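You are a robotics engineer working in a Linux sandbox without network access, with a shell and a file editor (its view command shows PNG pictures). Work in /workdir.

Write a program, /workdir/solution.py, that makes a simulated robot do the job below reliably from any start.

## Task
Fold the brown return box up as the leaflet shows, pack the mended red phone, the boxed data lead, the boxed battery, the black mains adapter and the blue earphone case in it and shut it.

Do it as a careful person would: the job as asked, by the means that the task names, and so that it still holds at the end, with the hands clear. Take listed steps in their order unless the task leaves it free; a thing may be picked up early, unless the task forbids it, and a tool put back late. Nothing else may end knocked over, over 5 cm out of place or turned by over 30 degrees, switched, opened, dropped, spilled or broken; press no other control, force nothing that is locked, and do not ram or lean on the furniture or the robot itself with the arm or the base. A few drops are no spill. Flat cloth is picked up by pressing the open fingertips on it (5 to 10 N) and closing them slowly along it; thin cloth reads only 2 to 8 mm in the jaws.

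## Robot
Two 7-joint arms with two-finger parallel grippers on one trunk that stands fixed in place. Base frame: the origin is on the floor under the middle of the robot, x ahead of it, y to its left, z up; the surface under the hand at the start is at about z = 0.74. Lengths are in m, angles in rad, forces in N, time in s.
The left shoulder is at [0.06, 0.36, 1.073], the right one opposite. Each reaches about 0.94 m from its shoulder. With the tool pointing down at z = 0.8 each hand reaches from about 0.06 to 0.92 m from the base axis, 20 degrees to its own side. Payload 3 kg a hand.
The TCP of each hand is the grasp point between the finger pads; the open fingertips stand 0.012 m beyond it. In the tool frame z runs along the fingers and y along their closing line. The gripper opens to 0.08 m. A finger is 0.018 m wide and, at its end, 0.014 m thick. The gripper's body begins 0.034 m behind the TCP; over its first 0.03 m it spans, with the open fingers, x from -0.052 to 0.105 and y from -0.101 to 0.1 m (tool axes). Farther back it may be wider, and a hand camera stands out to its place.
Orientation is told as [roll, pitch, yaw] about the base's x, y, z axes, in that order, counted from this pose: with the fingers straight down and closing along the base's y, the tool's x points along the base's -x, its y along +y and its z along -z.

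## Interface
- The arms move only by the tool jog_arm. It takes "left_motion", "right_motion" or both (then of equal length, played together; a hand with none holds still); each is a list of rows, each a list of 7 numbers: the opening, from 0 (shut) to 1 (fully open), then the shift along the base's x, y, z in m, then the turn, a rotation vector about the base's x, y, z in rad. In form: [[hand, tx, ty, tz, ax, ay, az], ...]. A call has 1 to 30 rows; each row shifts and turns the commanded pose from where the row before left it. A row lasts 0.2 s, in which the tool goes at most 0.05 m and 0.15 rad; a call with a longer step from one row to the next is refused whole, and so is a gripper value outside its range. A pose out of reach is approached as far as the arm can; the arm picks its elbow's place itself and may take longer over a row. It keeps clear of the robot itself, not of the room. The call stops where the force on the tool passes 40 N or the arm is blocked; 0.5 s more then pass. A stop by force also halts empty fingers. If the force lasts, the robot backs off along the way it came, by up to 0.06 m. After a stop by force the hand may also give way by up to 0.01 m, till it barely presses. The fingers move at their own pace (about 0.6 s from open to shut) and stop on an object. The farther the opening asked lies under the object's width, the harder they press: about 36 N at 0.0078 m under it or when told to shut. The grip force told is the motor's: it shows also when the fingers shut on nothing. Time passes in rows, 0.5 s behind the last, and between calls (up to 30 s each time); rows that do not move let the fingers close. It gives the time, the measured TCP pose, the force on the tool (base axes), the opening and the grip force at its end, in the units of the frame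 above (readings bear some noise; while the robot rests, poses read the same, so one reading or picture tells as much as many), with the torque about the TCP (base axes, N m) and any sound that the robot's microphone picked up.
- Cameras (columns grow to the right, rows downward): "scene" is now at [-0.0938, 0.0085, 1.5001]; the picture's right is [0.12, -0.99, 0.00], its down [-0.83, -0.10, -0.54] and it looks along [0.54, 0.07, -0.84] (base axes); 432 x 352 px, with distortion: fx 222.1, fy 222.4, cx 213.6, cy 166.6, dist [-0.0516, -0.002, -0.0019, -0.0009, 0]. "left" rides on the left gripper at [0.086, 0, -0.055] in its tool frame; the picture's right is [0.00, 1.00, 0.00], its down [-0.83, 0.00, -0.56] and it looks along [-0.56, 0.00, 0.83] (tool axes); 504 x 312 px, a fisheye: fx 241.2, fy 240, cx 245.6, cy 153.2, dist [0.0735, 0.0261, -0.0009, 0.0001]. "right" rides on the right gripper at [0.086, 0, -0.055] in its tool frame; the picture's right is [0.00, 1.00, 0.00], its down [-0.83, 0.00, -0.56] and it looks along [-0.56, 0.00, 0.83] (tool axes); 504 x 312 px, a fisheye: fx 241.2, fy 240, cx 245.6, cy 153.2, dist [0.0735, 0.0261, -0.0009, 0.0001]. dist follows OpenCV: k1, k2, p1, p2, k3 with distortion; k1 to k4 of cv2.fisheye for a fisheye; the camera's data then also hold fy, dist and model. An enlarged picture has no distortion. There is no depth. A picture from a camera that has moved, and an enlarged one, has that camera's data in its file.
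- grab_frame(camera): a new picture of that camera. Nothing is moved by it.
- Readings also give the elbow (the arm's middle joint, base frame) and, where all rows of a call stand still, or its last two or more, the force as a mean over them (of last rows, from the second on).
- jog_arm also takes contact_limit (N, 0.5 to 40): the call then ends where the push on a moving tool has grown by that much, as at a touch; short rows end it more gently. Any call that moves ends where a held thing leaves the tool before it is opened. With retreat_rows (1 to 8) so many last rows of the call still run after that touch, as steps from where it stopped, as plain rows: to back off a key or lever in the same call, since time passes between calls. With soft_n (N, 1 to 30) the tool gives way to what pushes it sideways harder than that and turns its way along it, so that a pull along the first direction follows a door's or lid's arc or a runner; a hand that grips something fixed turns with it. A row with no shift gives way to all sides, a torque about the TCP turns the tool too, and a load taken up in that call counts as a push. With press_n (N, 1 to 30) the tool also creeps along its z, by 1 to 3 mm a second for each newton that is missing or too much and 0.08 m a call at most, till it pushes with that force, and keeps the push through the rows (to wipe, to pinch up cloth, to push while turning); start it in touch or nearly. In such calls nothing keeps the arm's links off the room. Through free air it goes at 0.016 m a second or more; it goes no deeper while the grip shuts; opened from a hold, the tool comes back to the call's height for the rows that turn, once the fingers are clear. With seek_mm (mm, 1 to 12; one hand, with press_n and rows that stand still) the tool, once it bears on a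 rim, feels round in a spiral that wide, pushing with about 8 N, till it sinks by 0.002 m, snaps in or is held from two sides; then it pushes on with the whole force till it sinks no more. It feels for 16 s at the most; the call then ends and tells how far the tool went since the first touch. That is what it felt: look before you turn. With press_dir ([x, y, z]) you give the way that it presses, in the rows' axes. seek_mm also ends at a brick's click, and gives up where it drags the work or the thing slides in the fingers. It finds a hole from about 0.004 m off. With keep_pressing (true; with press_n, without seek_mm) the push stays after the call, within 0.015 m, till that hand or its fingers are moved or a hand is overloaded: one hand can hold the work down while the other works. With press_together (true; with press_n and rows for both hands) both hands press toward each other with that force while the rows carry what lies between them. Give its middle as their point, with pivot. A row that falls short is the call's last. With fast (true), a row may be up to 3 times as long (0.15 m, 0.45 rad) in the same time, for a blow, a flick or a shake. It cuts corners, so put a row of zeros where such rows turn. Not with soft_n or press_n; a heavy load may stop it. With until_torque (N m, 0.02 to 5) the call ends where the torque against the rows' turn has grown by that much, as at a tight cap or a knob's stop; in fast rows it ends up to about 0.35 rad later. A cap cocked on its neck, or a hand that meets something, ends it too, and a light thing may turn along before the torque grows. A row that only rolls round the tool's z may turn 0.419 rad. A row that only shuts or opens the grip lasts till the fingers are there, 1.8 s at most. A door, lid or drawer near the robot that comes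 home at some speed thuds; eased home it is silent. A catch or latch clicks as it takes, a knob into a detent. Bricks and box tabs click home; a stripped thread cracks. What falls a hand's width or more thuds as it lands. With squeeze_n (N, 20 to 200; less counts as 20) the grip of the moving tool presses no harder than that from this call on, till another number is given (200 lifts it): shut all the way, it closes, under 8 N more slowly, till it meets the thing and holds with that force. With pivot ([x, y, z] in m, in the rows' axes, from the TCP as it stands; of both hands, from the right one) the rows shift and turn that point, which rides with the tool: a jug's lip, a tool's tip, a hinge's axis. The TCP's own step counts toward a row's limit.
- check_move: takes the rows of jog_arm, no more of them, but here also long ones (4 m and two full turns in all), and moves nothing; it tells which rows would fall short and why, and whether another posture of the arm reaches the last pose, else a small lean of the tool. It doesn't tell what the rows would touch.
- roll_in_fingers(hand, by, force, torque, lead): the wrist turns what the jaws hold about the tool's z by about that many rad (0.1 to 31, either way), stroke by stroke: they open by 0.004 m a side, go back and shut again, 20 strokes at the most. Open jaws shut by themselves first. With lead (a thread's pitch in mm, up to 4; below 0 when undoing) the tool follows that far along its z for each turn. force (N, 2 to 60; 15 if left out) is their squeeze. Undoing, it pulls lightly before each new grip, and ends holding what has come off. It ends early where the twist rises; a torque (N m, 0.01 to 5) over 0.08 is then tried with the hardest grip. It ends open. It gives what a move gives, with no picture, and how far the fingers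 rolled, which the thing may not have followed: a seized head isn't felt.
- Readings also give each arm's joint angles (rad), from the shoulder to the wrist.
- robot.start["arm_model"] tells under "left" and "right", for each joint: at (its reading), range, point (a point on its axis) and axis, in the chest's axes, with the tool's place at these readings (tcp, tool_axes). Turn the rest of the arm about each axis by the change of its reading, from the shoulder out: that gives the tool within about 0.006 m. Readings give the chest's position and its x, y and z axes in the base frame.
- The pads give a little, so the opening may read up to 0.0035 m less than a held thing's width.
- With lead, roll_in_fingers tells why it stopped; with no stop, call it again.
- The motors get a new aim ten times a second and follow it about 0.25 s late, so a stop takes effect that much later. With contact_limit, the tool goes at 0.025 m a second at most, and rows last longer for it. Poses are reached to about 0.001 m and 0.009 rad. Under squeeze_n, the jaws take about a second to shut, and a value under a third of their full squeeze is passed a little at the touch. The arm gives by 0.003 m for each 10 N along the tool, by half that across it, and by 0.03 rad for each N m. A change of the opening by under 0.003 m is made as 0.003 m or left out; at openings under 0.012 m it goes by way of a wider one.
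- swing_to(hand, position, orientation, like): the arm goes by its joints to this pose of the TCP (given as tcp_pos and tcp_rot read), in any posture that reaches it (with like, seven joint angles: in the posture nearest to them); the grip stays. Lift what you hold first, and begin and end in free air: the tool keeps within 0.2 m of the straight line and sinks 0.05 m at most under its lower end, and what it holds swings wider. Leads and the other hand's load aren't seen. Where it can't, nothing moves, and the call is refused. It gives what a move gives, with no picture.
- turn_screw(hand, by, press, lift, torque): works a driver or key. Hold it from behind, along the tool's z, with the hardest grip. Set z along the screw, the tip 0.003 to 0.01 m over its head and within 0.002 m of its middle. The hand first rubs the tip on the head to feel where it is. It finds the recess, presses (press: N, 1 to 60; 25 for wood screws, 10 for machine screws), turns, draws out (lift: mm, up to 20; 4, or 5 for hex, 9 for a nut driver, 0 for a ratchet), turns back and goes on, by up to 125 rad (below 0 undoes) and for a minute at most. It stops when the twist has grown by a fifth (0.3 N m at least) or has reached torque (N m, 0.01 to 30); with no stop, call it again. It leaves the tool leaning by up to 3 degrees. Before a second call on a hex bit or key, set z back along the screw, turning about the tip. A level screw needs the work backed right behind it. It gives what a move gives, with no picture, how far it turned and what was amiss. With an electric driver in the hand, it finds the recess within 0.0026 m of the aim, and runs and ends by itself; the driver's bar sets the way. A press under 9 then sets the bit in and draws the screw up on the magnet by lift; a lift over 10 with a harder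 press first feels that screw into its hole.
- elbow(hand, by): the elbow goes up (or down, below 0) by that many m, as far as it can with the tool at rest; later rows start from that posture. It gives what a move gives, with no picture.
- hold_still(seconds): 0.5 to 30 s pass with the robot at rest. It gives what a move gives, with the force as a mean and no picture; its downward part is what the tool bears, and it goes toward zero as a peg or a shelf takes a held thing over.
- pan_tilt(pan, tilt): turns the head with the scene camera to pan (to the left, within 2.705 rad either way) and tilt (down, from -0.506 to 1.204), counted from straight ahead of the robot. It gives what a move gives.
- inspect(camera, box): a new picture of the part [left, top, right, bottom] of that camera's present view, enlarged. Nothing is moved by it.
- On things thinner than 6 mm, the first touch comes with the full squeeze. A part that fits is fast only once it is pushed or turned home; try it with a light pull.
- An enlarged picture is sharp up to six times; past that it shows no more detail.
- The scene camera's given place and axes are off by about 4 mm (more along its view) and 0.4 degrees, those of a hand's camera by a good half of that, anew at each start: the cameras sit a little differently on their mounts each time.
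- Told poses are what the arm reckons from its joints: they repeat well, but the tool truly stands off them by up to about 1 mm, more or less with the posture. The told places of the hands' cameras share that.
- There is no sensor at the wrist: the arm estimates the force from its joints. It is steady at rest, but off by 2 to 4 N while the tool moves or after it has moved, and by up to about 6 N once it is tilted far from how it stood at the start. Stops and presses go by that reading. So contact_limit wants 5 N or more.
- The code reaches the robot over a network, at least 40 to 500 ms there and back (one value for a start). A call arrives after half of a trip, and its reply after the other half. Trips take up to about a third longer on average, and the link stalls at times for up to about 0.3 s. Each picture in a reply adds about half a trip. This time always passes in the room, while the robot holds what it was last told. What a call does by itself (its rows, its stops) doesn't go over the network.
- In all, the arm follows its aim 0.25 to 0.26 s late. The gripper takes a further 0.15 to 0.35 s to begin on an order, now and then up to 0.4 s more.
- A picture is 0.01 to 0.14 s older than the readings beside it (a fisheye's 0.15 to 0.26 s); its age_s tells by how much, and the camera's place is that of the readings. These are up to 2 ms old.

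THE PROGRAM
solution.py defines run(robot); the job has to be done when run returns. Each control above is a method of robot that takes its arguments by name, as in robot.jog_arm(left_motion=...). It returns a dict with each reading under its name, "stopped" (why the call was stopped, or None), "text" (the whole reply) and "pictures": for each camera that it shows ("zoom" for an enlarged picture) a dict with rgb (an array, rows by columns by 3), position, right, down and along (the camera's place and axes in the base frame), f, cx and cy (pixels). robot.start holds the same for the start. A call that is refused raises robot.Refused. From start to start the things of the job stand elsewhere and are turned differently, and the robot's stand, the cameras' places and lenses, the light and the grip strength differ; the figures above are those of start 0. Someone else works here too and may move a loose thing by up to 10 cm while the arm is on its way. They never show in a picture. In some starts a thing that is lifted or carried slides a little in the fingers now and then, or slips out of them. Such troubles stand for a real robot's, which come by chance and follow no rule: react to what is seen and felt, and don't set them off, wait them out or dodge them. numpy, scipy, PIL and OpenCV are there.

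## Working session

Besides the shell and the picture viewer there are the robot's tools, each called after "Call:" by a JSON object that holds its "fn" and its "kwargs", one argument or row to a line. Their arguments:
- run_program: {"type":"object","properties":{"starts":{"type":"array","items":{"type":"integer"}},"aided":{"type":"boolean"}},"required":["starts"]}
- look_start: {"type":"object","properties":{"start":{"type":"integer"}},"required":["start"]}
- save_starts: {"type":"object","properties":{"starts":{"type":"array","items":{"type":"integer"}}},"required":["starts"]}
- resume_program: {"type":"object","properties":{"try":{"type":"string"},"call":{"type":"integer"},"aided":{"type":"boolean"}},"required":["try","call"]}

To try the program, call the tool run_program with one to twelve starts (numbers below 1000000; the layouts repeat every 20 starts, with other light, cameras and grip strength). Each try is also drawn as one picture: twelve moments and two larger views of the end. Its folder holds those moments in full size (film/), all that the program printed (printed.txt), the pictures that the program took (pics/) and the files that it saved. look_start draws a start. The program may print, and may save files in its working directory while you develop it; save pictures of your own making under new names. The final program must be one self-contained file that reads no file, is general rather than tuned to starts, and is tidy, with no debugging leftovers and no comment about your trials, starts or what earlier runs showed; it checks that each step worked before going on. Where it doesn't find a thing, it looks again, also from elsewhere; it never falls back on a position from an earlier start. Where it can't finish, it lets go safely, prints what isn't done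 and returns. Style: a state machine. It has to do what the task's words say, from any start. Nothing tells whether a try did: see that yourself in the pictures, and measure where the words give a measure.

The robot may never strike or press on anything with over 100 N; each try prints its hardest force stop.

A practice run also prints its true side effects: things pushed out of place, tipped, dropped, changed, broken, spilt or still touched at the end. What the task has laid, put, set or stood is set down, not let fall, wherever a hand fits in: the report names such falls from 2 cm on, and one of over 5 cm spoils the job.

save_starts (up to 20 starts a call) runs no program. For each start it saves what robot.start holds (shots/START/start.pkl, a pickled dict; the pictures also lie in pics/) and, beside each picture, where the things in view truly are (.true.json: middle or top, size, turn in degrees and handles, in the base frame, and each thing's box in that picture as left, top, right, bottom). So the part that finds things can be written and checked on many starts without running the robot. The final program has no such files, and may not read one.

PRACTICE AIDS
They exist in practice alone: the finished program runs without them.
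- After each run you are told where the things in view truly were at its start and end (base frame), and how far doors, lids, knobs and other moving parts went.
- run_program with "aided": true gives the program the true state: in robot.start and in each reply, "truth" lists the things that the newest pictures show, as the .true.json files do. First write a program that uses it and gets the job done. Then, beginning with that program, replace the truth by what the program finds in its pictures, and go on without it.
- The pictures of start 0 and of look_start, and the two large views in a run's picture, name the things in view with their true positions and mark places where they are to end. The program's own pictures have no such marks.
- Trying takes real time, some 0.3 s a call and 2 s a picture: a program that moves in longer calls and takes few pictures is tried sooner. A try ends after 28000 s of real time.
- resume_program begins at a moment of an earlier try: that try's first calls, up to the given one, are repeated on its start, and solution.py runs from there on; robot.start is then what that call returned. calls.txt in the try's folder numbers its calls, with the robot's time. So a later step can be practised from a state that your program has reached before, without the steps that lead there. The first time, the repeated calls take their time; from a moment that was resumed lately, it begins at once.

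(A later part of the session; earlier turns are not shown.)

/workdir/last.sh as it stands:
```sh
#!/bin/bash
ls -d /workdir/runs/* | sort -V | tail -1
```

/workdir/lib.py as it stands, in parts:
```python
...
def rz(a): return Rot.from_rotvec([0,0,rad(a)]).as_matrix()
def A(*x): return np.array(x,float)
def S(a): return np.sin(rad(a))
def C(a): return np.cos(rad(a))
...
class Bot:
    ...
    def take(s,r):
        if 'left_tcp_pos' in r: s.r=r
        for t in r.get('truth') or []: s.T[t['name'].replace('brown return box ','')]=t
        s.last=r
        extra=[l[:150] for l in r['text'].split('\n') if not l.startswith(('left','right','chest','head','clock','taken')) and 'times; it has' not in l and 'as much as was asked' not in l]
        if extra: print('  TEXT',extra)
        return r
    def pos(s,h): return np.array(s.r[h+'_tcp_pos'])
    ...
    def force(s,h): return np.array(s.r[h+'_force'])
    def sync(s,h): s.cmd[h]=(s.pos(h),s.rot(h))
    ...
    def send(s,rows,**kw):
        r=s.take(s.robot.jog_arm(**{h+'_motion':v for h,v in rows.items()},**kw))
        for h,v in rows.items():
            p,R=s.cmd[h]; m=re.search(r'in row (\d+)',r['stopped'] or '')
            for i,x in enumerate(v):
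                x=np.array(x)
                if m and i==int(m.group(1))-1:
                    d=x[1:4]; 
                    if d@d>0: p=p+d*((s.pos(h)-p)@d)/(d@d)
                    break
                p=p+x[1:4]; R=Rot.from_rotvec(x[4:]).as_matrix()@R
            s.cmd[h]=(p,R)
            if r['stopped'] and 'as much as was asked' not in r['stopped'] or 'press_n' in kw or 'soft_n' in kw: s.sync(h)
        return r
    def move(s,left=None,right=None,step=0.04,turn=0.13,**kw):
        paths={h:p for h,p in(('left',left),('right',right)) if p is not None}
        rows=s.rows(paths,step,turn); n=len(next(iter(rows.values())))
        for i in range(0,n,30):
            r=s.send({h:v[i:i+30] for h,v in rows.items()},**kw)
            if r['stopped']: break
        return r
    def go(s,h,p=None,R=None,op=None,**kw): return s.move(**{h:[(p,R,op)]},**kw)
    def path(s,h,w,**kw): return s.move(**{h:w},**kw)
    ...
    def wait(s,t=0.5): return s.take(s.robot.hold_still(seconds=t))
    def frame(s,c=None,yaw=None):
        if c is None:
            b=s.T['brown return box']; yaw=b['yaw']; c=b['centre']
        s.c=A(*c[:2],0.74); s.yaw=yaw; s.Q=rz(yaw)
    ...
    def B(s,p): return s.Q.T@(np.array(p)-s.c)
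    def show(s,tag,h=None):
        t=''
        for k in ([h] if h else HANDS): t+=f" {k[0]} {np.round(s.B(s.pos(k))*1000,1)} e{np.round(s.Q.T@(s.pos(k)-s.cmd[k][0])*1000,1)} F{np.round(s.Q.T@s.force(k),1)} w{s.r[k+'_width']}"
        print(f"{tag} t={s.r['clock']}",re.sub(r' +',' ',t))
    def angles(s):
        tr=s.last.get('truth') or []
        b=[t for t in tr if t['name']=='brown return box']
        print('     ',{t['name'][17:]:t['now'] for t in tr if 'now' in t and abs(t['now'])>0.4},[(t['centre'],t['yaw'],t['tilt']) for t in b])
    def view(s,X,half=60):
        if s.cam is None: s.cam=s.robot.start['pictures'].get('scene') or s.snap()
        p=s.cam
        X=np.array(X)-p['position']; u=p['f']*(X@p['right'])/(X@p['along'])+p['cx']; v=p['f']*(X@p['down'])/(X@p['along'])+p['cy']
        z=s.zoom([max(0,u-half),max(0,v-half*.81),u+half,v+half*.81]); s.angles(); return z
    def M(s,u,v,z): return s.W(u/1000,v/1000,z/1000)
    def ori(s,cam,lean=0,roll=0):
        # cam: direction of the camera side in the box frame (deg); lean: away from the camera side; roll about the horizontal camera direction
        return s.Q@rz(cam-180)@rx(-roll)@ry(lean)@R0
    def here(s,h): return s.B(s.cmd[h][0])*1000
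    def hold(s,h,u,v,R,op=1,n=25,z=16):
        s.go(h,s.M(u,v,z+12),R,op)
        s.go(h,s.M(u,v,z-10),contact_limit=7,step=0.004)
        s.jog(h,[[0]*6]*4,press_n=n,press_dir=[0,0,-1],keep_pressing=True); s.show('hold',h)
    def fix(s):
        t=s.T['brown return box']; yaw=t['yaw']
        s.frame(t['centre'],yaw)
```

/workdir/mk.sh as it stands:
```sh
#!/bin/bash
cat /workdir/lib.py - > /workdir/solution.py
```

Call:
{"fn": "run_program", "kwargs": {
  "starts": [0],
  "aided": true
}}

```text
start 0: the program ran to its end; ended at 66 s after 37 calls; force stops 0; side effects: return box is still touched; return box front is still touched; picture: runs/008_start0/film.png
truly, at the start (base frame, m): brown return box middle [0.434, 0.16, 0.741], turned 3.0 degrees; mended red phone middle [0.329, -0.192, 0.752], turned -90.0 degrees; brown return box inside top [0.434, 0.162, 0.743], turned 3.0 degrees; boxed data lead middle [0.404, -0.174, 0.752], turned -90.0 degrees; boxed battery middle [0.478, -0.212, 0.752], turned -90.0 degrees; black mains adapter middle [0.549, -0.168, 0.754], turned -90.0 degrees; blue earphone case middle [0.599, -0.23, 0.753], turned -90.0 degrees; box leaflet middle [0.789, 0.08, 0.873], turned -89.0 degrees; grey goods tray middle [0.461, -0.192, 0.744], turned -90.0 degrees; white charging lead middle [0.567, -0.31, 0.742]; brown return box right side middle [0.576, 0.167, 0.741], turned to 0.0 degrees (shut 90.0, open 0.0); black charging lead middle [0.567, -0.434, 0.742]; brown return box right front ear middle [0.581, 0.049, 0.741], turned to -0.0 degrees (shut 90.0, open 0.0); small flat plug middle [0.666, -0.284, 0.744], turned -90.0 degrees; wide plug middle [0.667, -0.336, 0.744], turned -90.0 degrees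; brown return box right back ear middle [0.57, 0.284, 0.741], turned to 0.0 degrees (shut 90.0, open 0.0)
truly, at the end (base frame, m): brown return box middle [0.415, 0.161, 0.741], turned 2.0 degrees; mended red phone middle [0.329, -0.192, 0.752], turned -90.0 degrees; brown return box inside top [0.415, 0.162, 0.743], turned 2.0 degrees; boxed data lead middle [0.404, -0.174, 0.752], turned -90.0 degrees; boxed battery middle [0.478, -0.212, 0.752], turned -90.0 degrees; black mains adapter middle [0.549, -0.168, 0.754], turned -90.0 degrees; blue earphone case middle [0.599, -0.23, 0.753], turned -90.0 degrees; brown return box front wall middle [0.419, 0.038, 0.741], turned to -0.0 degrees (shut 90.0, open 0.0); brown return box wall top middle [0.42, 0.005, 0.741], turned to 0.0 degrees (shut 90.0, open 0.0); brown return box right front ear middle [0.56, 0.047, 0.747], turned to 0.0 degrees (shut 90.0, open 0.0); brown return box inner wall middle [0.421, -0.029, 0.742], turned to 0.0 degrees (shut 90.0, open 0.0); brown return box right side middle [0.557, 0.165, 0.747], turned to 10.3 degrees (shut 90.0, open 0.0); brown return box left front ear middle [0.277, 0.039, 0.742], turned to 0.0 degrees (shut 90.0, open 0.0); brown return box left side middle [0.273, 0.156, 0.742], turned to 0.0 degrees (shut 90.0, open 0.0); brown return box back wall middle [0.411, 0.283, 0.741], turned to 0.0 degrees (shut 90.0, open 0.0); brown return box right back ear middle [0.553, 0.283, 0.747], turned to 0.0 degrees (shut 90.0, open 0.0)
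truly, parts that move: brown return box right side turns from 90 (shut) to 0 (open) degrees: 0 at the start, 0 to 31.9 on the way, 10.3 at the end; brown return box right front ear turns from 90 (shut) to 0 (open) degrees: -0 at the start, -0 to -0 on the way, 0 at the end; brown return box right back ear turns from 90 (shut) to 0 (open) degrees: 0 at the start, 0 to 0 on the way, 0 at the end; brown return box front wall turns from 90 (shut) to 0 (open) degrees: -0 at the start, -0 to -0 on the way, -0 at the end; brown return box back wall turns from 90 (shut) to 0 (open) degrees: -0 at the start, -0 to -0 on the way, 0 at the end; brown return box left side turns from 90 (shut) to 0 (open) degrees: 0 at the start, 0 to 0 on the way, 0 at the end; brown return box wall top turns from 90 (shut) to 0 (open) degrees: -0 at the start, -0 to -0 on the way, 0 at the end; brown return box left front ear turns from 90 (shut) to 0 (open) degrees: -0 at the start, -0 to -0 on the way, 0 at the end
 6.5] w0.08
      {} [([0.415, 0.16, 0.741], 2.0, 0)]
turn t=16.3  r [-47.7 2.7 15.1] e[0. 0. 0.] F[1.5 0.9 7.3] w0.0798
      {} [([0.415, 0.16, 0.741], 2.0, 0)]
      {} [([0.415, 0.16, 0.742], 2.0, 0)]
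hold t=22.3  r [ 26.9 -70. 15. ] e[0. 0. 0.] F[-8.3 -8.8 24.6] w0.08
over t=25.9  l [194.1 0.8 29.4] e[-0.9 0.8 -0.6] F[-1.3 0.2 -0.7] w0.0
table t=28.1  l [194. -0.4 14.2] e[-1. -0.4 0. ] F[-4.1 0.9 2.6] w0.0
edge t=30.3  l [184.3 -0.3 14.2] e[-0. -0.3 0.3] F[ 1.8 -0.5 1.7] w0.0
lift t=32.7  l [174.7 0. 46.2] e[ 2.2 0. -0.1] F[ 6.7 -1. -0.8] w0.0
      {'right side': 31.9} [([0.415, 0.16, 0.741], 2.0, 0)]
fold t=37.2  l [82.6 69.5 41.2] e[-0.1 -0.5 0.4] F[-1. -0.4 0.7] w0.0
      {'right side': 10.3} [([0.415, 0.16, 0.741], 2.0, 0)]
fold155 t=38.2  l [80.7 69.8 37.2] e[ 0.1 -0.2 0.1] F[-0.5 -0.3 0.5] w0.0
      {'right side': 10.3} [([0.415, 0.16, 0.741], 2.0, 0)]
fold160 t=39.3  l [79.1 70.3 33.6] e[0.2 0.3 0.3] F[-0.5 0.1 0.2] w0.0
      {'right side': 10.3} [([0.415, 0.16, 0.741], 2.0, 0)]
fold165 t=40.4  l [77. 69.8 29.3] e[-0.5 -0.2 -0.1] F[-0.6 0.3 0.3] w0.0
      {'right side': 10.3} [([0.415, 0.16, 0.741], 2.0, 0)]
fold170 t=41.4  l [76.3 70.3 25.3] e[-0.2 0.3 -0. ] F[-0.7 0.2 0.5] w0.0
      {'right side': 10.3} [([0.415, 0.16, 0.741], 2.0, 0)]
      {'right side': 10.3} [([0.415, 0.16, 0.741], 2.0, 0)]
      {'right side': 10.3} [([0.415, 0.16, 0.741], 2.0, 0)]
over t=48.1  l [-102.7 62.7 129.5] e[92.3 62.7 99.5] F[-0.2 -0.3 -0.2] w0.0
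edge t=51.5  l [-85.3 62.9 108.6] e[92.7 62.9 99.6] F[-2.1 -0.3 0.5] w0.0
lift t=53.9  l [-74.5 63.3 141.6] e[ 91.6 63.3 100. ] F[-2.1 0.1 -1.8] w0.0
      {'right side': 10.3} [([0.415, 0.161, 0.741], 2.0, 0)]
fold t=58.5  l [ 9.5 133.7 140.6] e[92.2 63.7 99.8] F[-1.2 -0.5 0.6] w0.0
      {'right side': 10.3} [([0.415, 0.161, 0.741], 2.0, 0)]
fold155 t=59.6  l [ 11.8 133.5 137.6] e[ 92.4 63.5 100.5] F[-1.1 -0.8 -0.1] w0.0
      {'right side': 10.3} [([0.415, 0.161, 0.741], 2.0, 0)]
fold160 t=60.6  l [ 13.9 133.3 134. ] e[ 92.8 63.3 100.7] F[-0.3 0. -0.2] w0.0
      {'right side': 10.3} [([0.415, 0.161, 0.741], 2.0, 0)]
fold165 t=61.7  l [ 14.7 133. 129.4] e[ 92.3 63. 100. ] F[-0.9 0. -0.2] w0.0
      {'right side': 10.3} [([0.415, 0.161, 0.741], 2.0, 0)]
fold170 t=62.7  l [ 16.2 132.7 125.6] e[ 92.7 62.7 100.3] F[-1.1 0.3 0.2] w0.0
      {'right side': 10.3} [([0.415, 0.161, 0.741], 2.0, 0)]
      {'right side': 10.3} [([0.415, 0.161, 0.741], 2.0, 0)]
      {'right side': 10.3} [([0.415, 0.161, 0.741], 2.0, 0)]
```

```bash
cd /workdir; head -c 3800 $(./last.sh)/printed.txt
```

```text
hold t=9.5  r [-0.6 -0.6 15.1] e[0. 0. 0.] F[-3.9 -3.6 8.6] w0.08
      {} [([0.434, 0.16, 0.741], 3.0, 0)]
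drag t=12.4  r [-46.4 2.1 15.2] e[0. 0. 0.] F[ 3.8 -2.2 9.4] w0.08
      {} [([0.415, 0.16, 0.741], 2.0, 0)]
turn t=14.2  r [-50. 2.8 15.2] e[0. 0. 0.] F[-1.5 0.4 6.5] w0.08
      {} [([0.415, 0.16, 0.741], 2.0, 0)]
turn t=16.3  r [-47.7 2.7 15.1] e[0. 0. 0.] F[1.5 0.9 7.3] w0.0798
      {} [([0.415, 0.16, 0.741], 2.0, 0)]
      {} [([0.415, 0.16, 0.742], 2.0, 0)]
hold t=22.3  r [ 26.9 -70. 15. ] e[0. 0. 0.] F[-8.3 -8.8 24.6] w0.08
over t=25.9  l [194.1 0.8 29.4] e[-0.9 0.8 -0.6] F[-1.3 0.2 -0.7] w0.0
table t=28.1  l [194. -0.4 14.2] e[-1. -0.4 0. ] F[-4.1 0.9 2.6] w0.0
edge t=30.3  l [184.3 -0.3 14.2] e[-0. -0.3 0.3] F[ 1.8 -0.5 1.7] w0.0
lift t=32.7  l [174.7 0. 46.2] e[ 2.2 0. -0.1] F[ 6.7 -1. -0.8] w0.0
      {'right side': 31.9} [([0.415, 0.16, 0.741], 2.0, 0)]
fold t=37.2  l [82.6 69.5 41.2] e[-0.1 -0.5 0.4] F[-1. -0.4 0.7] w0.0
      {'right side': 10.3} [([0.415, 0.16, 0.741], 2.0, 0)]
fold155 t=38.2  l [80.7 69.8 37.2] e[ 0.1 -0.2 0.1] F[-0.5 -0.3 0.5] w0.0
      {'right side': 10.3} [([0.415, 0.16, 0.741], 2.0, 0)]
fold160 t=39.3  l [79.1 70.3 33.6] e[0.2 0.3 0.3] F[-0.5 0.1 0.2] w0.0
      {'right side': 10.3} [([0.415, 0.16, 0.741], 2.0, 0)]
fold165 t=40.4  l [77. 69.8 29.3] e[-0.5 -0.2 -0.1] F[-0.6 0.3 0.3] w0.0
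      {'right side': 10.3} [([0.415, 0.16, 0.741], 2.0, 0)]
fold170 t=41.4  l [76.3 70.3 25.3] e[-0.2 0.3 -0. ] F[-0.7 0.2 0.5] w0.0
      {'right side': 10.3} [([0.415, 0.16, 0.741], 2.0, 0)]
      {'right side': 10.3} [([0.415, 0.16, 0.741], 2.0, 0)]
      {'right side': 10.3} [([0.415, 0.16, 0.741], 2.0, 0)]
over t=48.1  l [-102.7 62.7 129.5] e[92.3 62.7 99.5] F[-0.2 -0.3 -0.2] w0.0
edge t=51.5  l [-85.3 62.9 108.6] e[92.7 62.9 99.6] F[-2.1 -0.3 0.5] w0.0
lift t=53.9  l [-74.5 63.3 141.6] e[ 91.6 63.3 100. ] F[-2.1 0.1 -1.8] w0.0
      {'right side': 10.3} [([0.415, 0.161, 0.741], 2.0, 0)]
fold t=58.5  l [ 9.5 133.7 140.6] e[92.2 63.7 99.8] F[-1.2 -0.5 0.6] w0.0
      {'right side': 10.3} [([0.415, 0.161, 0.741], 2.0, 0)]
fold155 t=59.6  l [ 11.8 133.5 137.6] e[ 92.4 63.5 100.5] F[-1.1 -0.8 -0.1] w0.0
      {'right side': 10.3} [([0.415, 0.161, 0.741], 2.0, 0)]
fold160 t=60.6  l [ 13.9 133.3 134. ] e[ 92.8 63.3 100.7] F[-0.3 0. -0.2] w0.0
      {'right side': 10.3} [([0.415, 0.161, 0.741], 2.0, 0)]
fold165 t=61.7  l [ 14.7 133. 129.4] e[ 92.3 63. 100. ] F[-0.9 0. -0.2] w0.0
      {'right side': 10.3} [([0.415, 0.161, 0.741], 2.0, 0)]
fold170 t=62.7  l [ 16.2 132.7 125.6] e[ 92.7 62.7 100.3] F[-1.1 0.3 0.2] w0.0
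      {'right side': 10.3} [([0.415, 0.161, 0.741], 2.0, 0)]
      {'right side': 10.3} [([0.415, 0.161, 0.741], 2.0, 0)]
      {'right side': 10.3} [([0.415, 0.161, 0.741], 2.0, 0)]
```

```bash
cd /workdir; python3 - <<'E'
s=open('lib.py').read()
s=s.replace("""if not l.startswith(('left','right','chest','head','clock','taken'))""","""if not re.match(r'(left_|right_|chest|head|clock|taken|\\w+ joints allow)',l)""")
s=s.replace("""or 'press_n' in kw or 'soft_n' in kw: s.sync(h)""","""or 'press_n' in kw or 'soft_n' in kw: s.sync(h)
            elif np.linalg.norm(s.pos(h)-p)>0.012: print('  SHORT',h,s.pos(h)-p); s.sync(h); r['stopped']='short'""")
s+='''
    def arc(s,hinge,n,a,rr,off=1.5,half=9,t=0):
        """TCP (box frame mm) that puts the tip's leading edge on the panel's outer face"""
        n=A(*n,0); z=A(0,0,1); tv=np.cross(z,n)
        return A(*hinge,1.5)+rr*(C(a)*n+S(a)*z)+off*(S(a)*n-C(a)*z)+half*n+12.3*z+t*tv
    def lift(s,h,hinge,n,r,R,half=9,top=45,push=2.5):
        n3=A(*n,0); M=lambda p:s.M(*p)
        e=s.arc(hinge,n,0,r,half=half)
        s.go(h,M(e+n3*9+A(0,0,10)),R,0)
        s.go(h,M(e+n3*9+A(0,0,-2)),contact_limit=5,step=0.003); s.show('table',h); z=s.here(h)[2]-0.5
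        s.go(h,M(e*A(1,1,0)-n3*7+A(0,0,z)),contact_limit=6,step=0.002); s.show('edge',h)
        p=s.here(h)
        s.path(h,[(M(p+(r-push)*(C(a)*n3+A(0,0,S(a)))-r*n3),) for a in (0,0,2,5,9,14,20,26,32,38,top)],step=0.008); s.show('lift',h); s.angles()
        s.go(h,M(p+(r+5)*(C(top)*n3+A(0,0,S(top)))-r*n3)); s.angles()
        return (p-e)@n3
'''
open('lib.py','w').write(s)
E
./mk.sh <<'E'
def run(robot):
    b=Bot(robot); b.frame((0.434,0.16),2.7); M=b.M
    b.move(left=[(M(60,150,200),b.ori(180),1),(M(60,70,50),)],right=[(M(-150,-200,200),b.ori(180),0),(M(-190,-50,100),)])
    b.hold('left',60,70,b.ori(180))
    b.view(M(0,50,0),90)
    n=(-1,0)
    d=b.lift('right',(-111.5,20),n,61.5,b.ori(180)); print('d',d)
    hg=(-111.5-d,-65)
    w=[(M(*(b.arc(hg,n,20,61.5)+A(-12,0,20))),),(M(*(b.arc(hg,n,20,61.5)+A(-8,0,-15))),)]
    w+=[(M(*(b.arc(hg,n,a,61.5)+A(0,0,-15))),) for a in range(20,91,10)]
    w+=[(M(*b.arc(hg,n,a,48)),) for a in range(100,141,10)]
    b.path('right',w,step=0.015); b.show('fold','right'); b.angles()
    for a in (150,155,160,165,170,175):
        b.go('right',M(*b.arc(hg,n,a,48)),step=0.004); b.show(f'fold{a}','right'); b.angles()
        if b.force('right')[2]>22: break
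    b.view(M(0,50,0),70)
    b.path('right',[(M(*b.arc(hg,n,a,48)),) for a in (150,135,120,105,90)]+[(M(-150,-65,70),),(M(-150,-100,130),)],step=0.015)
    b.view(M(0,50,0),70)
E
```

```text
(no output)
```

Call:
{"fn": "run_program", "kwargs": {
  "starts": [0],
  "aided": true
}}

```text
start 0: the program ran to its end; ended at 32 s after 20 calls; force stops 0; side effects: return box is still touched; return box back is still touched; picture: runs/009_start0/film.png
truly, at the start (base frame, m): brown return box middle [0.434, 0.16, 0.741], turned 3.0 degrees; mended red phone middle [0.329, -0.192, 0.752], turned -90.0 degrees; brown return box inside top [0.434, 0.162, 0.743], turned 3.0 degrees; boxed data lead middle [0.404, -0.174, 0.752], turned -90.0 degrees; boxed battery middle [0.478, -0.212, 0.752], turned -90.0 degrees; black mains adapter middle [0.549, -0.168, 0.754], turned -90.0 degrees; blue earphone case middle [0.599, -0.23, 0.753], turned -90.0 degrees; box leaflet middle [0.789, 0.08, 0.873], turned -89.0 degrees; grey goods tray middle [0.461, -0.192, 0.744], turned -90.0 degrees; white charging lead middle [0.567, -0.31, 0.742]; brown return box right side middle [0.576, 0.167, 0.741], turned to 0.0 degrees (shut 90.0, open 0.0); black charging lead middle [0.567, -0.434, 0.742]; brown return box right front ear middle [0.581, 0.049, 0.741], turned to -0.0 degrees (shut 90.0, open 0.0); small flat plug middle [0.666, -0.284, 0.744], turned -90.0 degrees; wide plug middle [0.667, -0.336, 0.744], turned -90.0 degrees; brown return box right back ear middle [0.57, 0.284, 0.741], turned to 0.0 degrees (shut 90.0, open 0.0)
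truly, at the end (base frame, m): brown return box middle [0.434, 0.16, 0.741], turned 3.0 degrees; mended red phone middle [0.329, -0.192, 0.752], turned -90.0 degrees; brown return box inside top [0.434, 0.162, 0.743], turned 3.0 degrees; boxed data lead middle [0.404, -0.174, 0.752], turned -90.0 degrees; boxed battery middle [0.478, -0.212, 0.752], turned -90.0 degrees; black mains adapter middle [0.549, -0.168, 0.754], turned -90.0 degrees; blue earphone case middle [0.599, -0.23, 0.753], turned -90.0 degrees; brown return box back wall middle [0.429, 0.282, 0.741], turned to -0.0 degrees (shut 90.0, open 0.0); brown return box right back ear middle [0.571, 0.284, 0.742], turned to 0.0 degrees (shut 90.0, open 0.0); brown return box right side middle [0.576, 0.166, 0.741], turned to 0.0 degrees (shut 90.0, open 0.0); brown return box left front ear middle [0.298, 0.036, 0.742], turned to -0.0 degrees (shut 90.0, open 0.0); brown return box left side middle [0.292, 0.153, 0.742], turned to 0.0 degrees (shut 90.0, open 0.0); brown return box lid middle [0.423, 0.399, 0.741], turned to 0.0 degrees (shut 90.0, open 0.0); brown return box right lid wing middle [0.554, 0.409, 0.742], turned to 0.0 degrees (shut 90.0, open 0.0); brown return box front wall middle [0.44, 0.038, 0.742], turned to -0.0 degrees (shut 90.0, open 0.0); brown return box right front ear middle [0.582, 0.049, 0.742], turned to -0.0 degrees (shut 90.0, open 0.0)
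truly, parts that move: brown return box right side turns from 90 (shut) to 0 (open) degrees: 0 at the start, 0 to 0 on the way, 0 at the end; brown return box right front ear turns from 90 (shut) to 0 (open) degrees: -0 at the start, -0 to -0 on the way, -0 at the end; brown return box right back ear turns from 90 (shut) to 0 (open) degrees: 0 at the start, 0 to 0 on the way, 0 at the end; brown return box back wall turns from 90 (shut) to 0 (open) degrees: -0 at the start, -0 to -0 on the way, -0 at the end; brown return box left side turns from 90 (shut) to 0 (open) degrees: 0 at the start, 0 to 0 on the way, 0 at the end; brown return box left front ear turns from 90 (shut) to 0 (open) degrees: -0 at the start, -0 to -0 on the way, -0 at the end; brown return box lid turns from 90 (shut) to 0 (open) degrees: 0 at the start, 0 to 0 on the way, 0 at the end; brown return box right lid wing turns from 90 (shut) to 0 (open) degrees: 0 at the start, 0 to 0 on the way, 0 at the end
hold t=7.5  l [60.3 70. 14.8] e[0. 0. 0.] F[-7.6 3.7 24.6] w0.08
      {} [([0.434, 0.16, 0.741], 3.0, 0)]
table t=10.8  r [-191.4 19.7 12.3] e[-0.4 -0.3 0. ] F[-0.9 0.1 -0.8] w0.0
edge t=12.2  r [-190. 20.1 12.5] e[0. 0.1 0.2] F[-1. 0. -0.4] w0.0
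lift t=15.0  r [-170.1 19.9 54. ] e[ 0. -0.1 0. ] F[-1.2 1.2 -1.7] w0.0
      {} [([0.434, 0.16, 0.741], 3.0, 0)]
      {} [([0.434, 0.16, 0.741], 3.0, 0)]
d 7.972670803539046
  TEXT ['right hand out of reach, approached as far as the arm can: row 22 (row 22: the arm would meet the other arm; short by 0.008 m and 0.0 rad)']
fold t=21.9  r [-97.2 -64.6 50.9] e[-4.5 0.4 5.1] F[-1.8 0.8 0.2] w0.0
      {} [([0.434, 0.16, 0.741], 3.0, 0)]
fold150 t=23.1  r [-92. -64.4 44.9] e[-4.4 0.6 5.8] F[-1.6 0.3 -0.9] w0.0
      {} [([0.434, 0.16, 0.741], 3.0, 0)]
fold155 t=24.2  r [-90.4 -64.6 41.6] e[-4.8 0.4 6.2] F[-0.8 -0.1 -2.1] w0.0
      {} [([0.434, 0.16, 0.741], 3.0, 0)]
fold160 t=25.2  r [-88.9 -65. 36.8] e[-5. 0. 5.2] F[-1.5 -0.1 -1. ] w0.0
      {} [([0.434, 0.16, 0.741], 3.0, 0)]
fold165 t=26.3  r [-87.5 -64.3 33.4] e[-5. 0.7 5.7] F[-1.3 0.4 -0.8] w0.0
      {} [([0.434, 0.16, 0.741], 3.0, 0)]
fold170 t=27.4  r [-86.4 -64.7 28.7] e[-5. 0.3 5.1] F[-0.8 0. 0.1] w0.0
      {} [([0.434, 0.16, 0.741], 3.0, 0)]
fold175 t=28.4  r [-85.9 -65. 25.2] e[-5.1 -0. 5.7] F[-1. 0.1 -1.1] w0.0
      {} [([0.434, 0.16, 0.741], 3.0, 0)]
      {} [([0.434, 0.16, 0.741], 3.0, 0)]
      {} [([0.434, 0.16, 0.741], 3.0, 0)]
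```

```bash
cd /workdir; ./mk.sh <<'E'
def run(robot):
    b=Bot(robot); b.frame((0.45,0.10),0); M=b.M
    first=True
    for lc,ll in ((180,0),(0,0),(-90,0),(90,0),(-90,25)):
        b.move(left=[(M(0,200,300),),(M(0,200,300),b.ori(lc,ll),0),(M(0,0,150),)],right=[(M(0,-400,300),b.ori(180),0)])
        for rc,rl in ((180,0),(1,0),(90,0),(-90,0),(90,25)):
            out=[]
            for d in ((0,-1),(-0.7,-0.7),(0.7,-0.7),(-1,-0.0),(1,0)):
                P0=M(0,-400,300); P1=M(d[0]*(300 if d[0]<0 else 260),-330,150); P2=M(d[0]*(300 if d[0]<0 else 260),d[1]*300,150); P3=M(0,0,150)
                rv=Rot.from_matrix(b.ori(rc,rl)@b.ori(180).T).as_rotvec()
                rows=[[0,0,0,0,*rv],[0,*(P1-P0),0,0,0],[0,*(P2-P1),0,0,0],[0,*(P3-P2),0,0,0]]
                r=robot.check_move(right_motion=[[float(x) for x in w] for w in rows])
                if first: print(r); first=False
                m=re.search(r'row (\d+): ([^;]*); short by ([\d.]+) m',r['text'])
                out.append((m.group(1),m.group(2)[-9:],m.group(3)) if m else r['text'][:100])
            print(lc,ll,'|',rc,rl,[o[2] if o[0]=='4' and o[1]=='other arm' else o for o in out])
E
```

```text
(no output)
```

Call:
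{"fn": "run_program", "kwargs": {
  "starts": [0]
}}

```text
start 0: the program ran to its end; ended at 45 s after 132 calls; force stops 0; side effects: none; picture: runs/010_start0/film.png
truly, at the start (base frame, m): brown return box middle [0.434, 0.16, 0.741], turned 3.0 degrees; mended red phone middle [0.329, -0.192, 0.752], turned -90.0 degrees; brown return box inside top [0.434, 0.162, 0.743], turned 3.0 degrees; boxed data lead middle [0.404, -0.174, 0.752], turned -90.0 degrees; boxed battery middle [0.478, -0.212, 0.752], turned -90.0 degrees; black mains adapter middle [0.549, -0.168, 0.754], turned -90.0 degrees; blue earphone case middle [0.599, -0.23, 0.753], turned -90.0 degrees; box leaflet middle [0.789, 0.08, 0.873], turned -89.0 degrees; grey goods tray middle [0.461, -0.192, 0.744], turned -90.0 degrees; white charging lead middle [0.567, -0.31, 0.742]; brown return box right side middle [0.576, 0.167, 0.741], turned to 0.0 degrees (shut 90.0, open 0.0); black charging lead middle [0.567, -0.434, 0.742]; brown return box right front ear middle [0.581, 0.049, 0.741], turned to -0.0 degrees (shut 90.0, open 0.0); small flat plug middle [0.666, -0.284, 0.744], turned -90.0 degrees; wide plug middle [0.667, -0.336, 0.744], turned -90.0 degrees; brown return box right back ear middle [0.57, 0.284, 0.741], turned to 0.0 degrees (shut 90.0, open 0.0)
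truly, at the end (base frame, m): brown return box middle [0.434, 0.16, 0.741], turned 3.0 degrees; mended red phone middle [0.329, -0.192, 0.752], turned -90.0 degrees; brown return box inside top [0.434, 0.162, 0.743], turned 3.0 degrees; boxed data lead middle [0.404, -0.174, 0.752], turned -90.0 degrees; boxed battery middle [0.478, -0.212, 0.752], turned -90.0 degrees; black mains adapter middle [0.549, -0.168, 0.754], turned -90.0 degrees; blue earphone case middle [0.599, -0.23, 0.753], turned -90.0 degrees; brown return box back wall middle [0.428, 0.282, 0.741], turned to -0.0 degrees (shut 90.0, open 0.0); brown return box lid middle [0.423, 0.399, 0.741], turned to 0.0 degrees (shut 90.0, open 0.0); grey goods tray middle [0.461, -0.192, 0.744], turned -90.0 degrees; white charging lead middle [0.567, -0.31, 0.742]; brown return box right back ear middle [0.57, 0.284, 0.741], turned to 0.0 degrees (shut 90.0, open 0.0); brown return box right lid wing middle [0.554, 0.409, 0.741], turned to 0.0 degrees (shut 90.0, open 0.0); brown return box left back ear middle [0.287, 0.271, 0.741], turned to 0.0 degrees (shut 90.0, open 0.0); black charging lead middle [0.567, -0.434, 0.742]; brown return box right side middle [0.576, 0.167, 0.741], turned to 0.0 degrees (shut 90.0, open 0.0)
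truly, parts that move: brown return box right side turns from 90 (shut) to 0 (open) degrees: 0 at the start, 0 to 0 on the way, 0 at the end; brown return box right front ear turns from 90 (shut) to 0 (open) degrees: -0 at the start, -0 to -0 on the way, -0 at the end; brown return box right back ear turns from 90 (shut) to 0 (open) degrees: 0 at the start, 0 to 0 on the way, 0 at the end; brown return box front wall turns from 90 (shut) to 0 (open) degrees: -0 at the start, -0 to -0 on the way, -0 at the end; brown return box wall top turns from 90 (shut) to 0 (open) degrees: -0 at the start, -0 to -0 on the way, -0 at the end; brown return box inner wall turns from 90 (shut) to 0 (open) degrees: -0 at the start, -0 to -0 on the way, -0 at the end; brown return box left front ear turns from 90 (shut) to 0 (open) degrees: -0 at the start, -0 to -0 on the way, -0 at the end; brown return box left side turns from 90 (shut) to 0 (open) degrees: 0 at the start, 0 to 0 on the way, 0 at the end
01'), ('1', 'shoulder)', '0.001'), ('1', 'shoulder)', '0.001'), ('1', 'shoulder)', '0.001'), ('1', 'shoulder)', '0.001')]
-90 0 | 90 0 ['0.098', ('2', 'shoulder)', '0.054'), '0.169', ('2', 'shoulder)', '0.144'), ('3', 'other arm', '0.027')]
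-90 0 | -90 0 ['0.091', ('2', 'shoulder)', '0.052'), '0.093', ('2', "ot's body", '0.153'), '0.217']
-90 0 | 90 25 ['0.024', ('2', 'shoulder)', '0.093'), '0.029', ('2', 'shoulder)', '0.168'), '0.202']
  TEXT ['left hand out of reach, approached as far as the arm can: row 8 (row 8: joint 2, 7 at its end (1 is at the shoulder); short by 0.001 m and 0.052 rad)']
  TEXT ['left hand out of reach, approached as far as the arm can: row 1 (row 1: joint 2, 7 at its end (1 is at the shoulder); short by 0.001 m and 0.122 rad)']
  SHORT left [-0.0005  0.1976  0.1503]
90 0 | 180 0 ['every row is in reach', ('2', 'shoulder)', '0.054'), 'every row is in reach', ('2', 'shoulder)', '0.144'), 'every row is in reach']
90 0 | 1 0 [('1', 'shoulder)', '0.001'), ('1', 'shoulder)', '0.001'), ('1', 'shoulder)', '0.001'), ('1', 'shoulder)', '0.001'), ('1', 'shoulder)', '0.001')]
90 0 | 90 0 ['every row is in reach', ('2', 'shoulder)', '0.054'), 'every row is in reach', ('2', 'shoulder)', '0.144'), 'every row is in reach']
90 0 | -90 0 ['every row is in reach', ('2', 'shoulder)', '0.052'), 'every row is in reach', ('2', "ot's body", '0.153'), 'every row is in reach']
90 0 | 90 25 ['every row is in reach', ('2', 'shoulder)', '0.093'), 'every row is in reach', ('2', 'shoulder)', '0.168'), 'every row is in reach']
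  TEXT ['left hand out of reach, approached as far as the arm can: row 2 (row 2: joint 2, 7 at its end (1 is at the shoulder); short by 0.001 m and 0.105 rad)']
  SHORT left [-0.0008  0.1992  0.1505]
-90 25 | 180 0 ['every row is in reach', ('2', 'shoulder)', '0.052'), 'every row is in reach', ('2', 'shoulder)', '0.143'), 'every row is in reach']
-90 25 | 1 0 [('1', 'shoulder)', '0.001'), ('1', 'shoulder)', '0.001'), ('1', 'shoulder)', '0.001'), ('1', 'shoulder)', '0.001'), ('1', 'shoulder)', '0.001')]
-90 25 | 90 0 ['every row is in reach', ('2', 'shoulder)', '0.052'), 'every row is in reach', ('2', 'shoulder)', '0.143'), 'every row is in reach']
-90 25 | -90 0 ['every row is in reach', ('2', 'shoulder)', '0.052'), 'every row is in reach', ('2', "ot's body", '0.153'), 'every row is in reach']
-90 25 | 90 25 ['every row is in reach', ('2', 'shoulder)', '0.087'), 'every row is in reach', ('2', 'shoulder)', '0.168'), 'every row is in reach']
```

```bash
cd /workdir; cut -c1-420 $(./last.sh)/printed.txt | sed -e "s/('2', 'shoulder)', '[0-9.]*')/-/g" -e "s/('1', 'shoulder)', '0.001')/x/g" | head -22
```

```text
{'stopped': None, 'text': 'right hand would fall short: row 4 (row 4: the arm would meet the other arm; short by 0.1 m and 0.0 rad; no clear posture reaches the last pose from here)', 'right hand would fall short': 'row 4 (row 4: the arm would meet the other arm; short by 0.1 m and 0.0 rad; no clear posture reaches the last pose from here)', 'pictures': {}}
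180 0 | 180 0 ['0.1', -, '0.093', -, '0.217']
180 0 | 1 0 [x, x, x, x, x]
180 0 | 90 0 ['0.151', -, '0.171', -, ('3', 'other arm', '0.025')]
180 0 | -90 0 ['0.099', -, '0.093', ('2', "ot's body", '0.153'), '0.217']
180 0 | 90 25 ['0.079', -, '0.088', -, '0.2']
0 0 | 180 0 ['0.1', -, '0.093', -, '0.217']
0 0 | 1 0 [x, x, x, x, x]
0 0 | 90 0 ['0.162', -, '0.172', -, ('3', 'other arm', '0.025')]
0 0 | -90 0 ['0.1', -, '0.093', ('2', "ot's body", '0.153'), '0.217']
0 0 | 90 25 [('4', 'shoulder)', '0.082'), -, '0.097', -, '0.202']
-90 0 | 180 0 ['0.091', -, '0.093', -, '0.217']
-90 0 | 1 0 [x, x, x, x, x]
-90 0 | 90 0 ['0.098', -, '0.169', -, ('3', 'other arm', '0.027')]
-90 0 | -90 0 ['0.091', -, '0.093', ('2', "ot's body", '0.153'), '0.217']
-90 0 | 90 25 ['0.024', -, '0.029', -, '0.202']
  TEXT ['left hand out of reach, approached as far as the arm can: row 8 (row 8: joint 2, 7 at its end (1 is at the shoulder); short by 0.001 m and 0.052 rad)']
  TEXT ['left hand out of reach, approached as far as the arm can: row 1 (row 1: joint 2, 7 at its end (1 is at the shoulder); short by 0.001 m and 0.122 rad)']
  SHORT left [-0.0005  0.1976  0.1503]
90 0 | 180 0 ['every row is in reach', -, 'every row is in reach', -, 'every row is in reach']
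90 0 | 1 0 [x, x, x, x, x]
90 0 | 90 0 ['every row is in reach', -, 'every row is in reach', -, 'every row is in reach']
```

```bash
cd /workdir; python3 - <<'E'
s=open('lib.py').read()
s=s[:s.index("    def arc(s")]
s+='''    def arc(s,hinge,n,a,rr,off=1.5,half=12.5,drop=14.2):
        n=A(*n,0); z=A(0,0,1)
        return A(*hinge,1.5)+rr*(C(a)*n+S(a)*z)+off*(S(a)*n-C(a)*z)+half*n+drop*z
    def P(s,h,pts,**kw): return s.path(h,[(s.M(*p),) for p in pts],**kw)
    def lift(s,h,hinge,n,r,R,top=45):
        n3=A(*n,0); M=lambda p:s.M(*p)
        e=s.arc(hinge,n,0,r)
        s.go(h,M(e+n3*7+A(0,0,10)),R,0)
        s.go(h,M(e+n3*7+A(0,0,-1)),contact_limit=5,step=0.003); z=s.here(h)[2]-0.7; e[2]=z
        s.go(h,M(e+n3*3),step=0.002); f0=s.Q.T@s.force(h)@n3
        for k in range(9):
            p=e-n3*1.5*k; s.go(h,M(p),step=0.002); f=s.Q.T@s.force(h)@n3-f0
            if f>6: break
        s.show(f'edge {k} f={f:.1f}',h); d=(s.B(s.pos(h))*1000-e)@n3
        s.P(h,[p+r*(C(a)*n3+A(0,0,S(a)))-r*n3+2.5*(n3-C(a)*n3-A(0,0,S(a))) for a in (2,5,9,14,20,26,32,38,top)],step=0.008); s.show('lift',h); s.angles()
        s.P(h,[p+(r+7)*(C(top)*n3+A(0,0,S(top)))-r*n3,p+n3*7+A(0,0,S(top)*r)]); s.angles()
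        return d
    def over(s,h,hg,n,r,tops,rr=48):
        w=[s.arc(hg,n,0,r)+A(*n,0)*6+A(0,0,30),s.arc(hg,n,0,r)+A(*n,0)*4+A(0,0,6)]
        w+=[s.arc(hg,n,a,r)+A(0,0,-(r-rr)) for a in range(20,91,10)]
        w+=[s.arc(hg,n,a,rr) for a in range(100,tops[0],10)]
        s.P(h,w,step=0.015)
        for a in tops:
            s.P(h,[s.arc(hg,n,a,rr)],step=0.005); s.show(f'fold{a}',h); s.angles()
            if s.force(h)[2]>22: break
        s.P(h,[s.arc(hg,n,a,rr) for a in range(a-10,89,-15)]+[s.arc(hg,n,75,r),s.arc(hg,n,75,r)+A(0,0,40)],step=0.015); s.angles()
    def up(s,h,z=130):
        p=s.here(h); s.go(h,s.M(p[0],p[1],z))
'''
open('lib.py','w').write(s)
E
./mk.sh <<'E'
def run(robot):
    b=Bot(robot); b.frame((0.434,0.16),2.7); M=b.M
    RL=b.ori(-90,25); RR=b.ori(90,20)
    b.move(left=[(M(40,150,200),RL,0),(M(40,70,50),)],right=[(M(-150,-200,200),RR,0),(M(-190,-50,100),)])
    b.hold('left',45,70,RL,0,z=18)
    b.view(M(0,50,0),90)
    n=(-1,0)
    d=b.lift('right',(-111.5,0),n,61.5,RR); print('d',d)
    b.over('right',(-111.5-d,-70),n,61.5,(140,150,155,160,165,170,175))
    b.view(M(0,50,0),70)
    b.path('left',[(M(45,70,100),),(M(45,250,200),)])
    # shift
    R=b.ori(90,0)
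    b.path('right',[(M(-118,40,100),R,0.5),(M(-118,40,50),)]); b.go('right',op=0,squeeze_n=20); b.wait(1); b.show('grip','right'); b.angles()
    p=b.cmd['right'][0]; b.go('right',p+A(-0.03,-0.0,0),rz(-2.7)@R,step=0.01,turn=0.03); b.show('slid','right'); b.angles()
    b.go('right',op=0.5); b.up('right'); b.view(M(0,50,0),70); b.fix()
E
```

```text
(no output)
```

Call:
{"fn": "run_program", "kwargs": {
  "starts": [0],
  "aided": true
}}

```text
start 0: the program ran to its end; ended at 47 s after 31 calls; force stops 0; side effects: none; picture: runs/011_start0/film.png
truly, at the start (base frame, m): brown return box middle [0.434, 0.16, 0.741], turned 3.0 degrees; mended red phone middle [0.329, -0.192, 0.752], turned -90.0 degrees; brown return box inside top [0.434, 0.162, 0.743], turned 3.0 degrees; boxed data lead middle [0.404, -0.174, 0.752], turned -90.0 degrees; boxed battery middle [0.478, -0.212, 0.752], turned -90.0 degrees; black mains adapter middle [0.549, -0.168, 0.754], turned -90.0 degrees; blue earphone case middle [0.599, -0.23, 0.753], turned -90.0 degrees; box leaflet middle [0.789, 0.08, 0.873], turned -89.0 degrees; grey goods tray middle [0.461, -0.192, 0.744], turned -90.0 degrees; white charging lead middle [0.567, -0.31, 0.742]; brown return box right side middle [0.576, 0.167, 0.741], turned to 0.0 degrees (shut 90.0, open 0.0); black charging lead middle [0.567, -0.434, 0.742]; brown return box right front ear middle [0.581, 0.049, 0.741], turned to -0.0 degrees (shut 90.0, open 0.0); small flat plug middle [0.666, -0.284, 0.744], turned -90.0 degrees; wide plug middle [0.667, -0.336, 0.744], turned -90.0 degrees; brown return box right back ear middle [0.57, 0.284, 0.741], turned to 0.0 degrees (shut 90.0, open 0.0)
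truly, at the end (base frame, m): brown return box middle [0.395, 0.154, 0.742], turned 0.0 degrees; mended red phone middle [0.329, -0.192, 0.752], turned -90.0 degrees; brown return box inside top [0.395, 0.156, 0.743], turned 0.0 degrees; boxed data lead middle [0.404, -0.174, 0.752], turned -90.0 degrees; boxed battery middle [0.478, -0.212, 0.752], turned -90.0 degrees; black mains adapter middle [0.549, -0.168, 0.754], turned -90.0 degrees; blue earphone case middle [0.599, -0.23, 0.753], turned -90.0 degrees; brown return box left side middle [0.281, 0.155, 0.772], turned to 85.7 degrees (shut 90.0, open 0.0); brown return box left back ear middle [0.269, 0.27, 0.771], turned to -24.2 degrees (shut 90.0, open 0.0); brown return box back wall middle [0.395, 0.277, 0.742], turned to -0.0 degrees (shut 90.0, open 0.0); brown return box left front ear middle [0.27, 0.039, 0.771], turned to -21.6 degrees (shut 90.0, open 0.0); brown return box right lid wing middle [0.527, 0.397, 0.742], turned to 0.1 degrees (shut 90.0, open 0.0); brown return box lid middle [0.396, 0.394, 0.741], turned to 0.0 degrees (shut 90.0, open 0.0); brown return box front wall middle [0.395, 0.032, 0.742], turned to 0.0 degrees (shut 90.0, open 0.0); brown return box left lid wing middle [0.265, 0.398, 0.742], turned to 0.0 degrees (shut 90.0, open 0.0); brown return box lid flap middle [0.396, 0.506, 0.741], turned to -0.0 degrees (shut 90.0, open 0.0)
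truly, parts that move: brown return box right side turns from 90 (shut) to 0 (open) degrees: 0 at the start, 0 to 0 on the way, 0 at the end; brown return box right front ear turns from 90 (shut) to 0 (open) degrees: -0 at the start, -0 to -0 on the way, -0 at the end; brown return box right back ear turns from 90 (shut) to 0 (open) degrees: 0 at the start, 0 to 0 on the way, 0 at the end; brown return box back wall turns from 90 (shut) to 0 (open) degrees: -0 at the start, -0 to -0 on the way, -0 at the end; brown return box left side turns from 90 (shut) to 0 (open) degrees: 0 at the start, 0 to 153.8 on the way, 85.7 at the end; brown return box left front ear turns from 90 (shut) to 0 (open) degrees: -0 at the start, -47.2 to -0 on the way, -21.6 at the end; brown return box lid turns from 90 (shut) to 0 (open) degrees: 0 at the start, 0 to 0 on the way, 0 at the end; brown return box left back ear turns from 90 (shut) to 0 (open) degrees: 0 at the start, -53.9 to 0 on the way, -24.2 at the end
hold t=8.4  l [44.4 70.2 17.2] e[0. 0. 0.] F[-6.1 -0.1 23.7] w0.0
      {} [([0.434, 0.16, 0.741], 3.0, 0)]
edge 3 f=6.1 t=16.5  r [-184.8 -0.5 14.3] e[-3.8 -0.5 0.5] F[-9.1 -4.9 3. ] w0.0
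lift t=18.9  r [-168. -0.9 55.2] e[-4.3 -0.9 -0.3] F[-9.1 -2.9 0.8] w0.0
      {'left side': 42.5} [([0.435, 0.16, 0.741], 3.0, 0)]
      {'left side': 16.3} [([0.435, 0.16, 0.741], 3.0, 0)]
d -0.6715497354916522
fold140 t=25.5  r [-89. -70. 49.8] e[-1.5 0. 2.1] F[-5.9 -1.5 4.2] w0.0
      {'left front ear': -2.5, 'left side': 136.2, 'left back ear': -2.5} [([0.435, 0.16, 0.741], 3.0, 0)]
fold150 t=26.6  r [-84.8 -70.1 45. ] e[-2.3 -0.1 4. ] F[-7.4 -3. 8.6] w0.0
      {'left front ear': -14.0, 'left side': 142.2, 'left back ear': -14.0} [([0.435, 0.16, 0.741], 3.0, 0)]
fold155 t=27.4  r [-82.8 -70.1 42.4] e[-2.3 -0.1 5.1] F[-7.5 -2.7 11.3] w0.0
      {'left front ear': -22.8, 'left side': 145.5, 'left back ear': -22.8} [([0.435, 0.16, 0.741], 3.0, 0)]
fold160 t=28.3  r [-81.1 -69.9 39.5] e[-2.3 0.1 6. ] F[-9.6 -5.1 13.8] w0.0
      {'left front ear': -32.4, 'left side': 148.7, 'left back ear': -32.3} [([0.435, 0.16, 0.741], 3.0, 0)]
fold165 t=29.1  r [-79.3 -69.9 36.3] e[-1.9 0.1 6.7] F[-7.9 -3.6 15.9] w0.0
      {'left front ear': -46.5, 'left side': 153.0, 'left back ear': -50.1} [([0.435, 0.16, 0.741], 3.0, 0)]
fold170 t=30.0  r [-78.5 -69.9 34.9] e[-2.2 0.1 9.4] F[-8.7 -3.7 22.5] w0.0
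      {'left front ear': -47.2, 'left side': 153.8, 'left back ear': -53.9} [([0.435, 0.16, 0.741], 3.0, 0)]
      {'left front ear': -21.6, 'left side': 85.7, 'left back ear': -24.2} [([0.435, 0.16, 0.741], 3.0, 0)]
      {'left front ear': -21.6, 'left side': 85.7, 'left back ear': -24.2} [([0.435, 0.16, 0.741], 3.0, 0)]
grip t=43.1  r [-118.8 40. 49.4] e[-0.8 0. -0.6] F[-0.8 -0.3 -0.6] w0.003
      {'left side': 89.8, 'left back ear': -24.2, 'left front ear': -21.6} [([0.427, 0.161, 0.742], 3.0, 0)]
slid t=44.3  r [-148.2 40.8 49.5] e[-0.3 -0.6 -0.5] F[-0.8 -0.2 -1.1] w0.003
      {'left side': 89.9, 'left back ear': -24.2, 'left front ear': -21.6} [([0.395, 0.154, 0.742], 0.0, 0)]
  TEXT ['right hand out of reach, approached as far as the arm can: row 1 (row 1: the arm would meet the other arm; short by 0.015 m and 0.0 rad)']
  SHORT right [-0.0006 -0.0003 -0.0548]
      {'left side': 85.7, 'left back ear': -24.2, 'left front ear': -21.6} [([0.395, 0.154, 0.742], 0.0, 0)]
```

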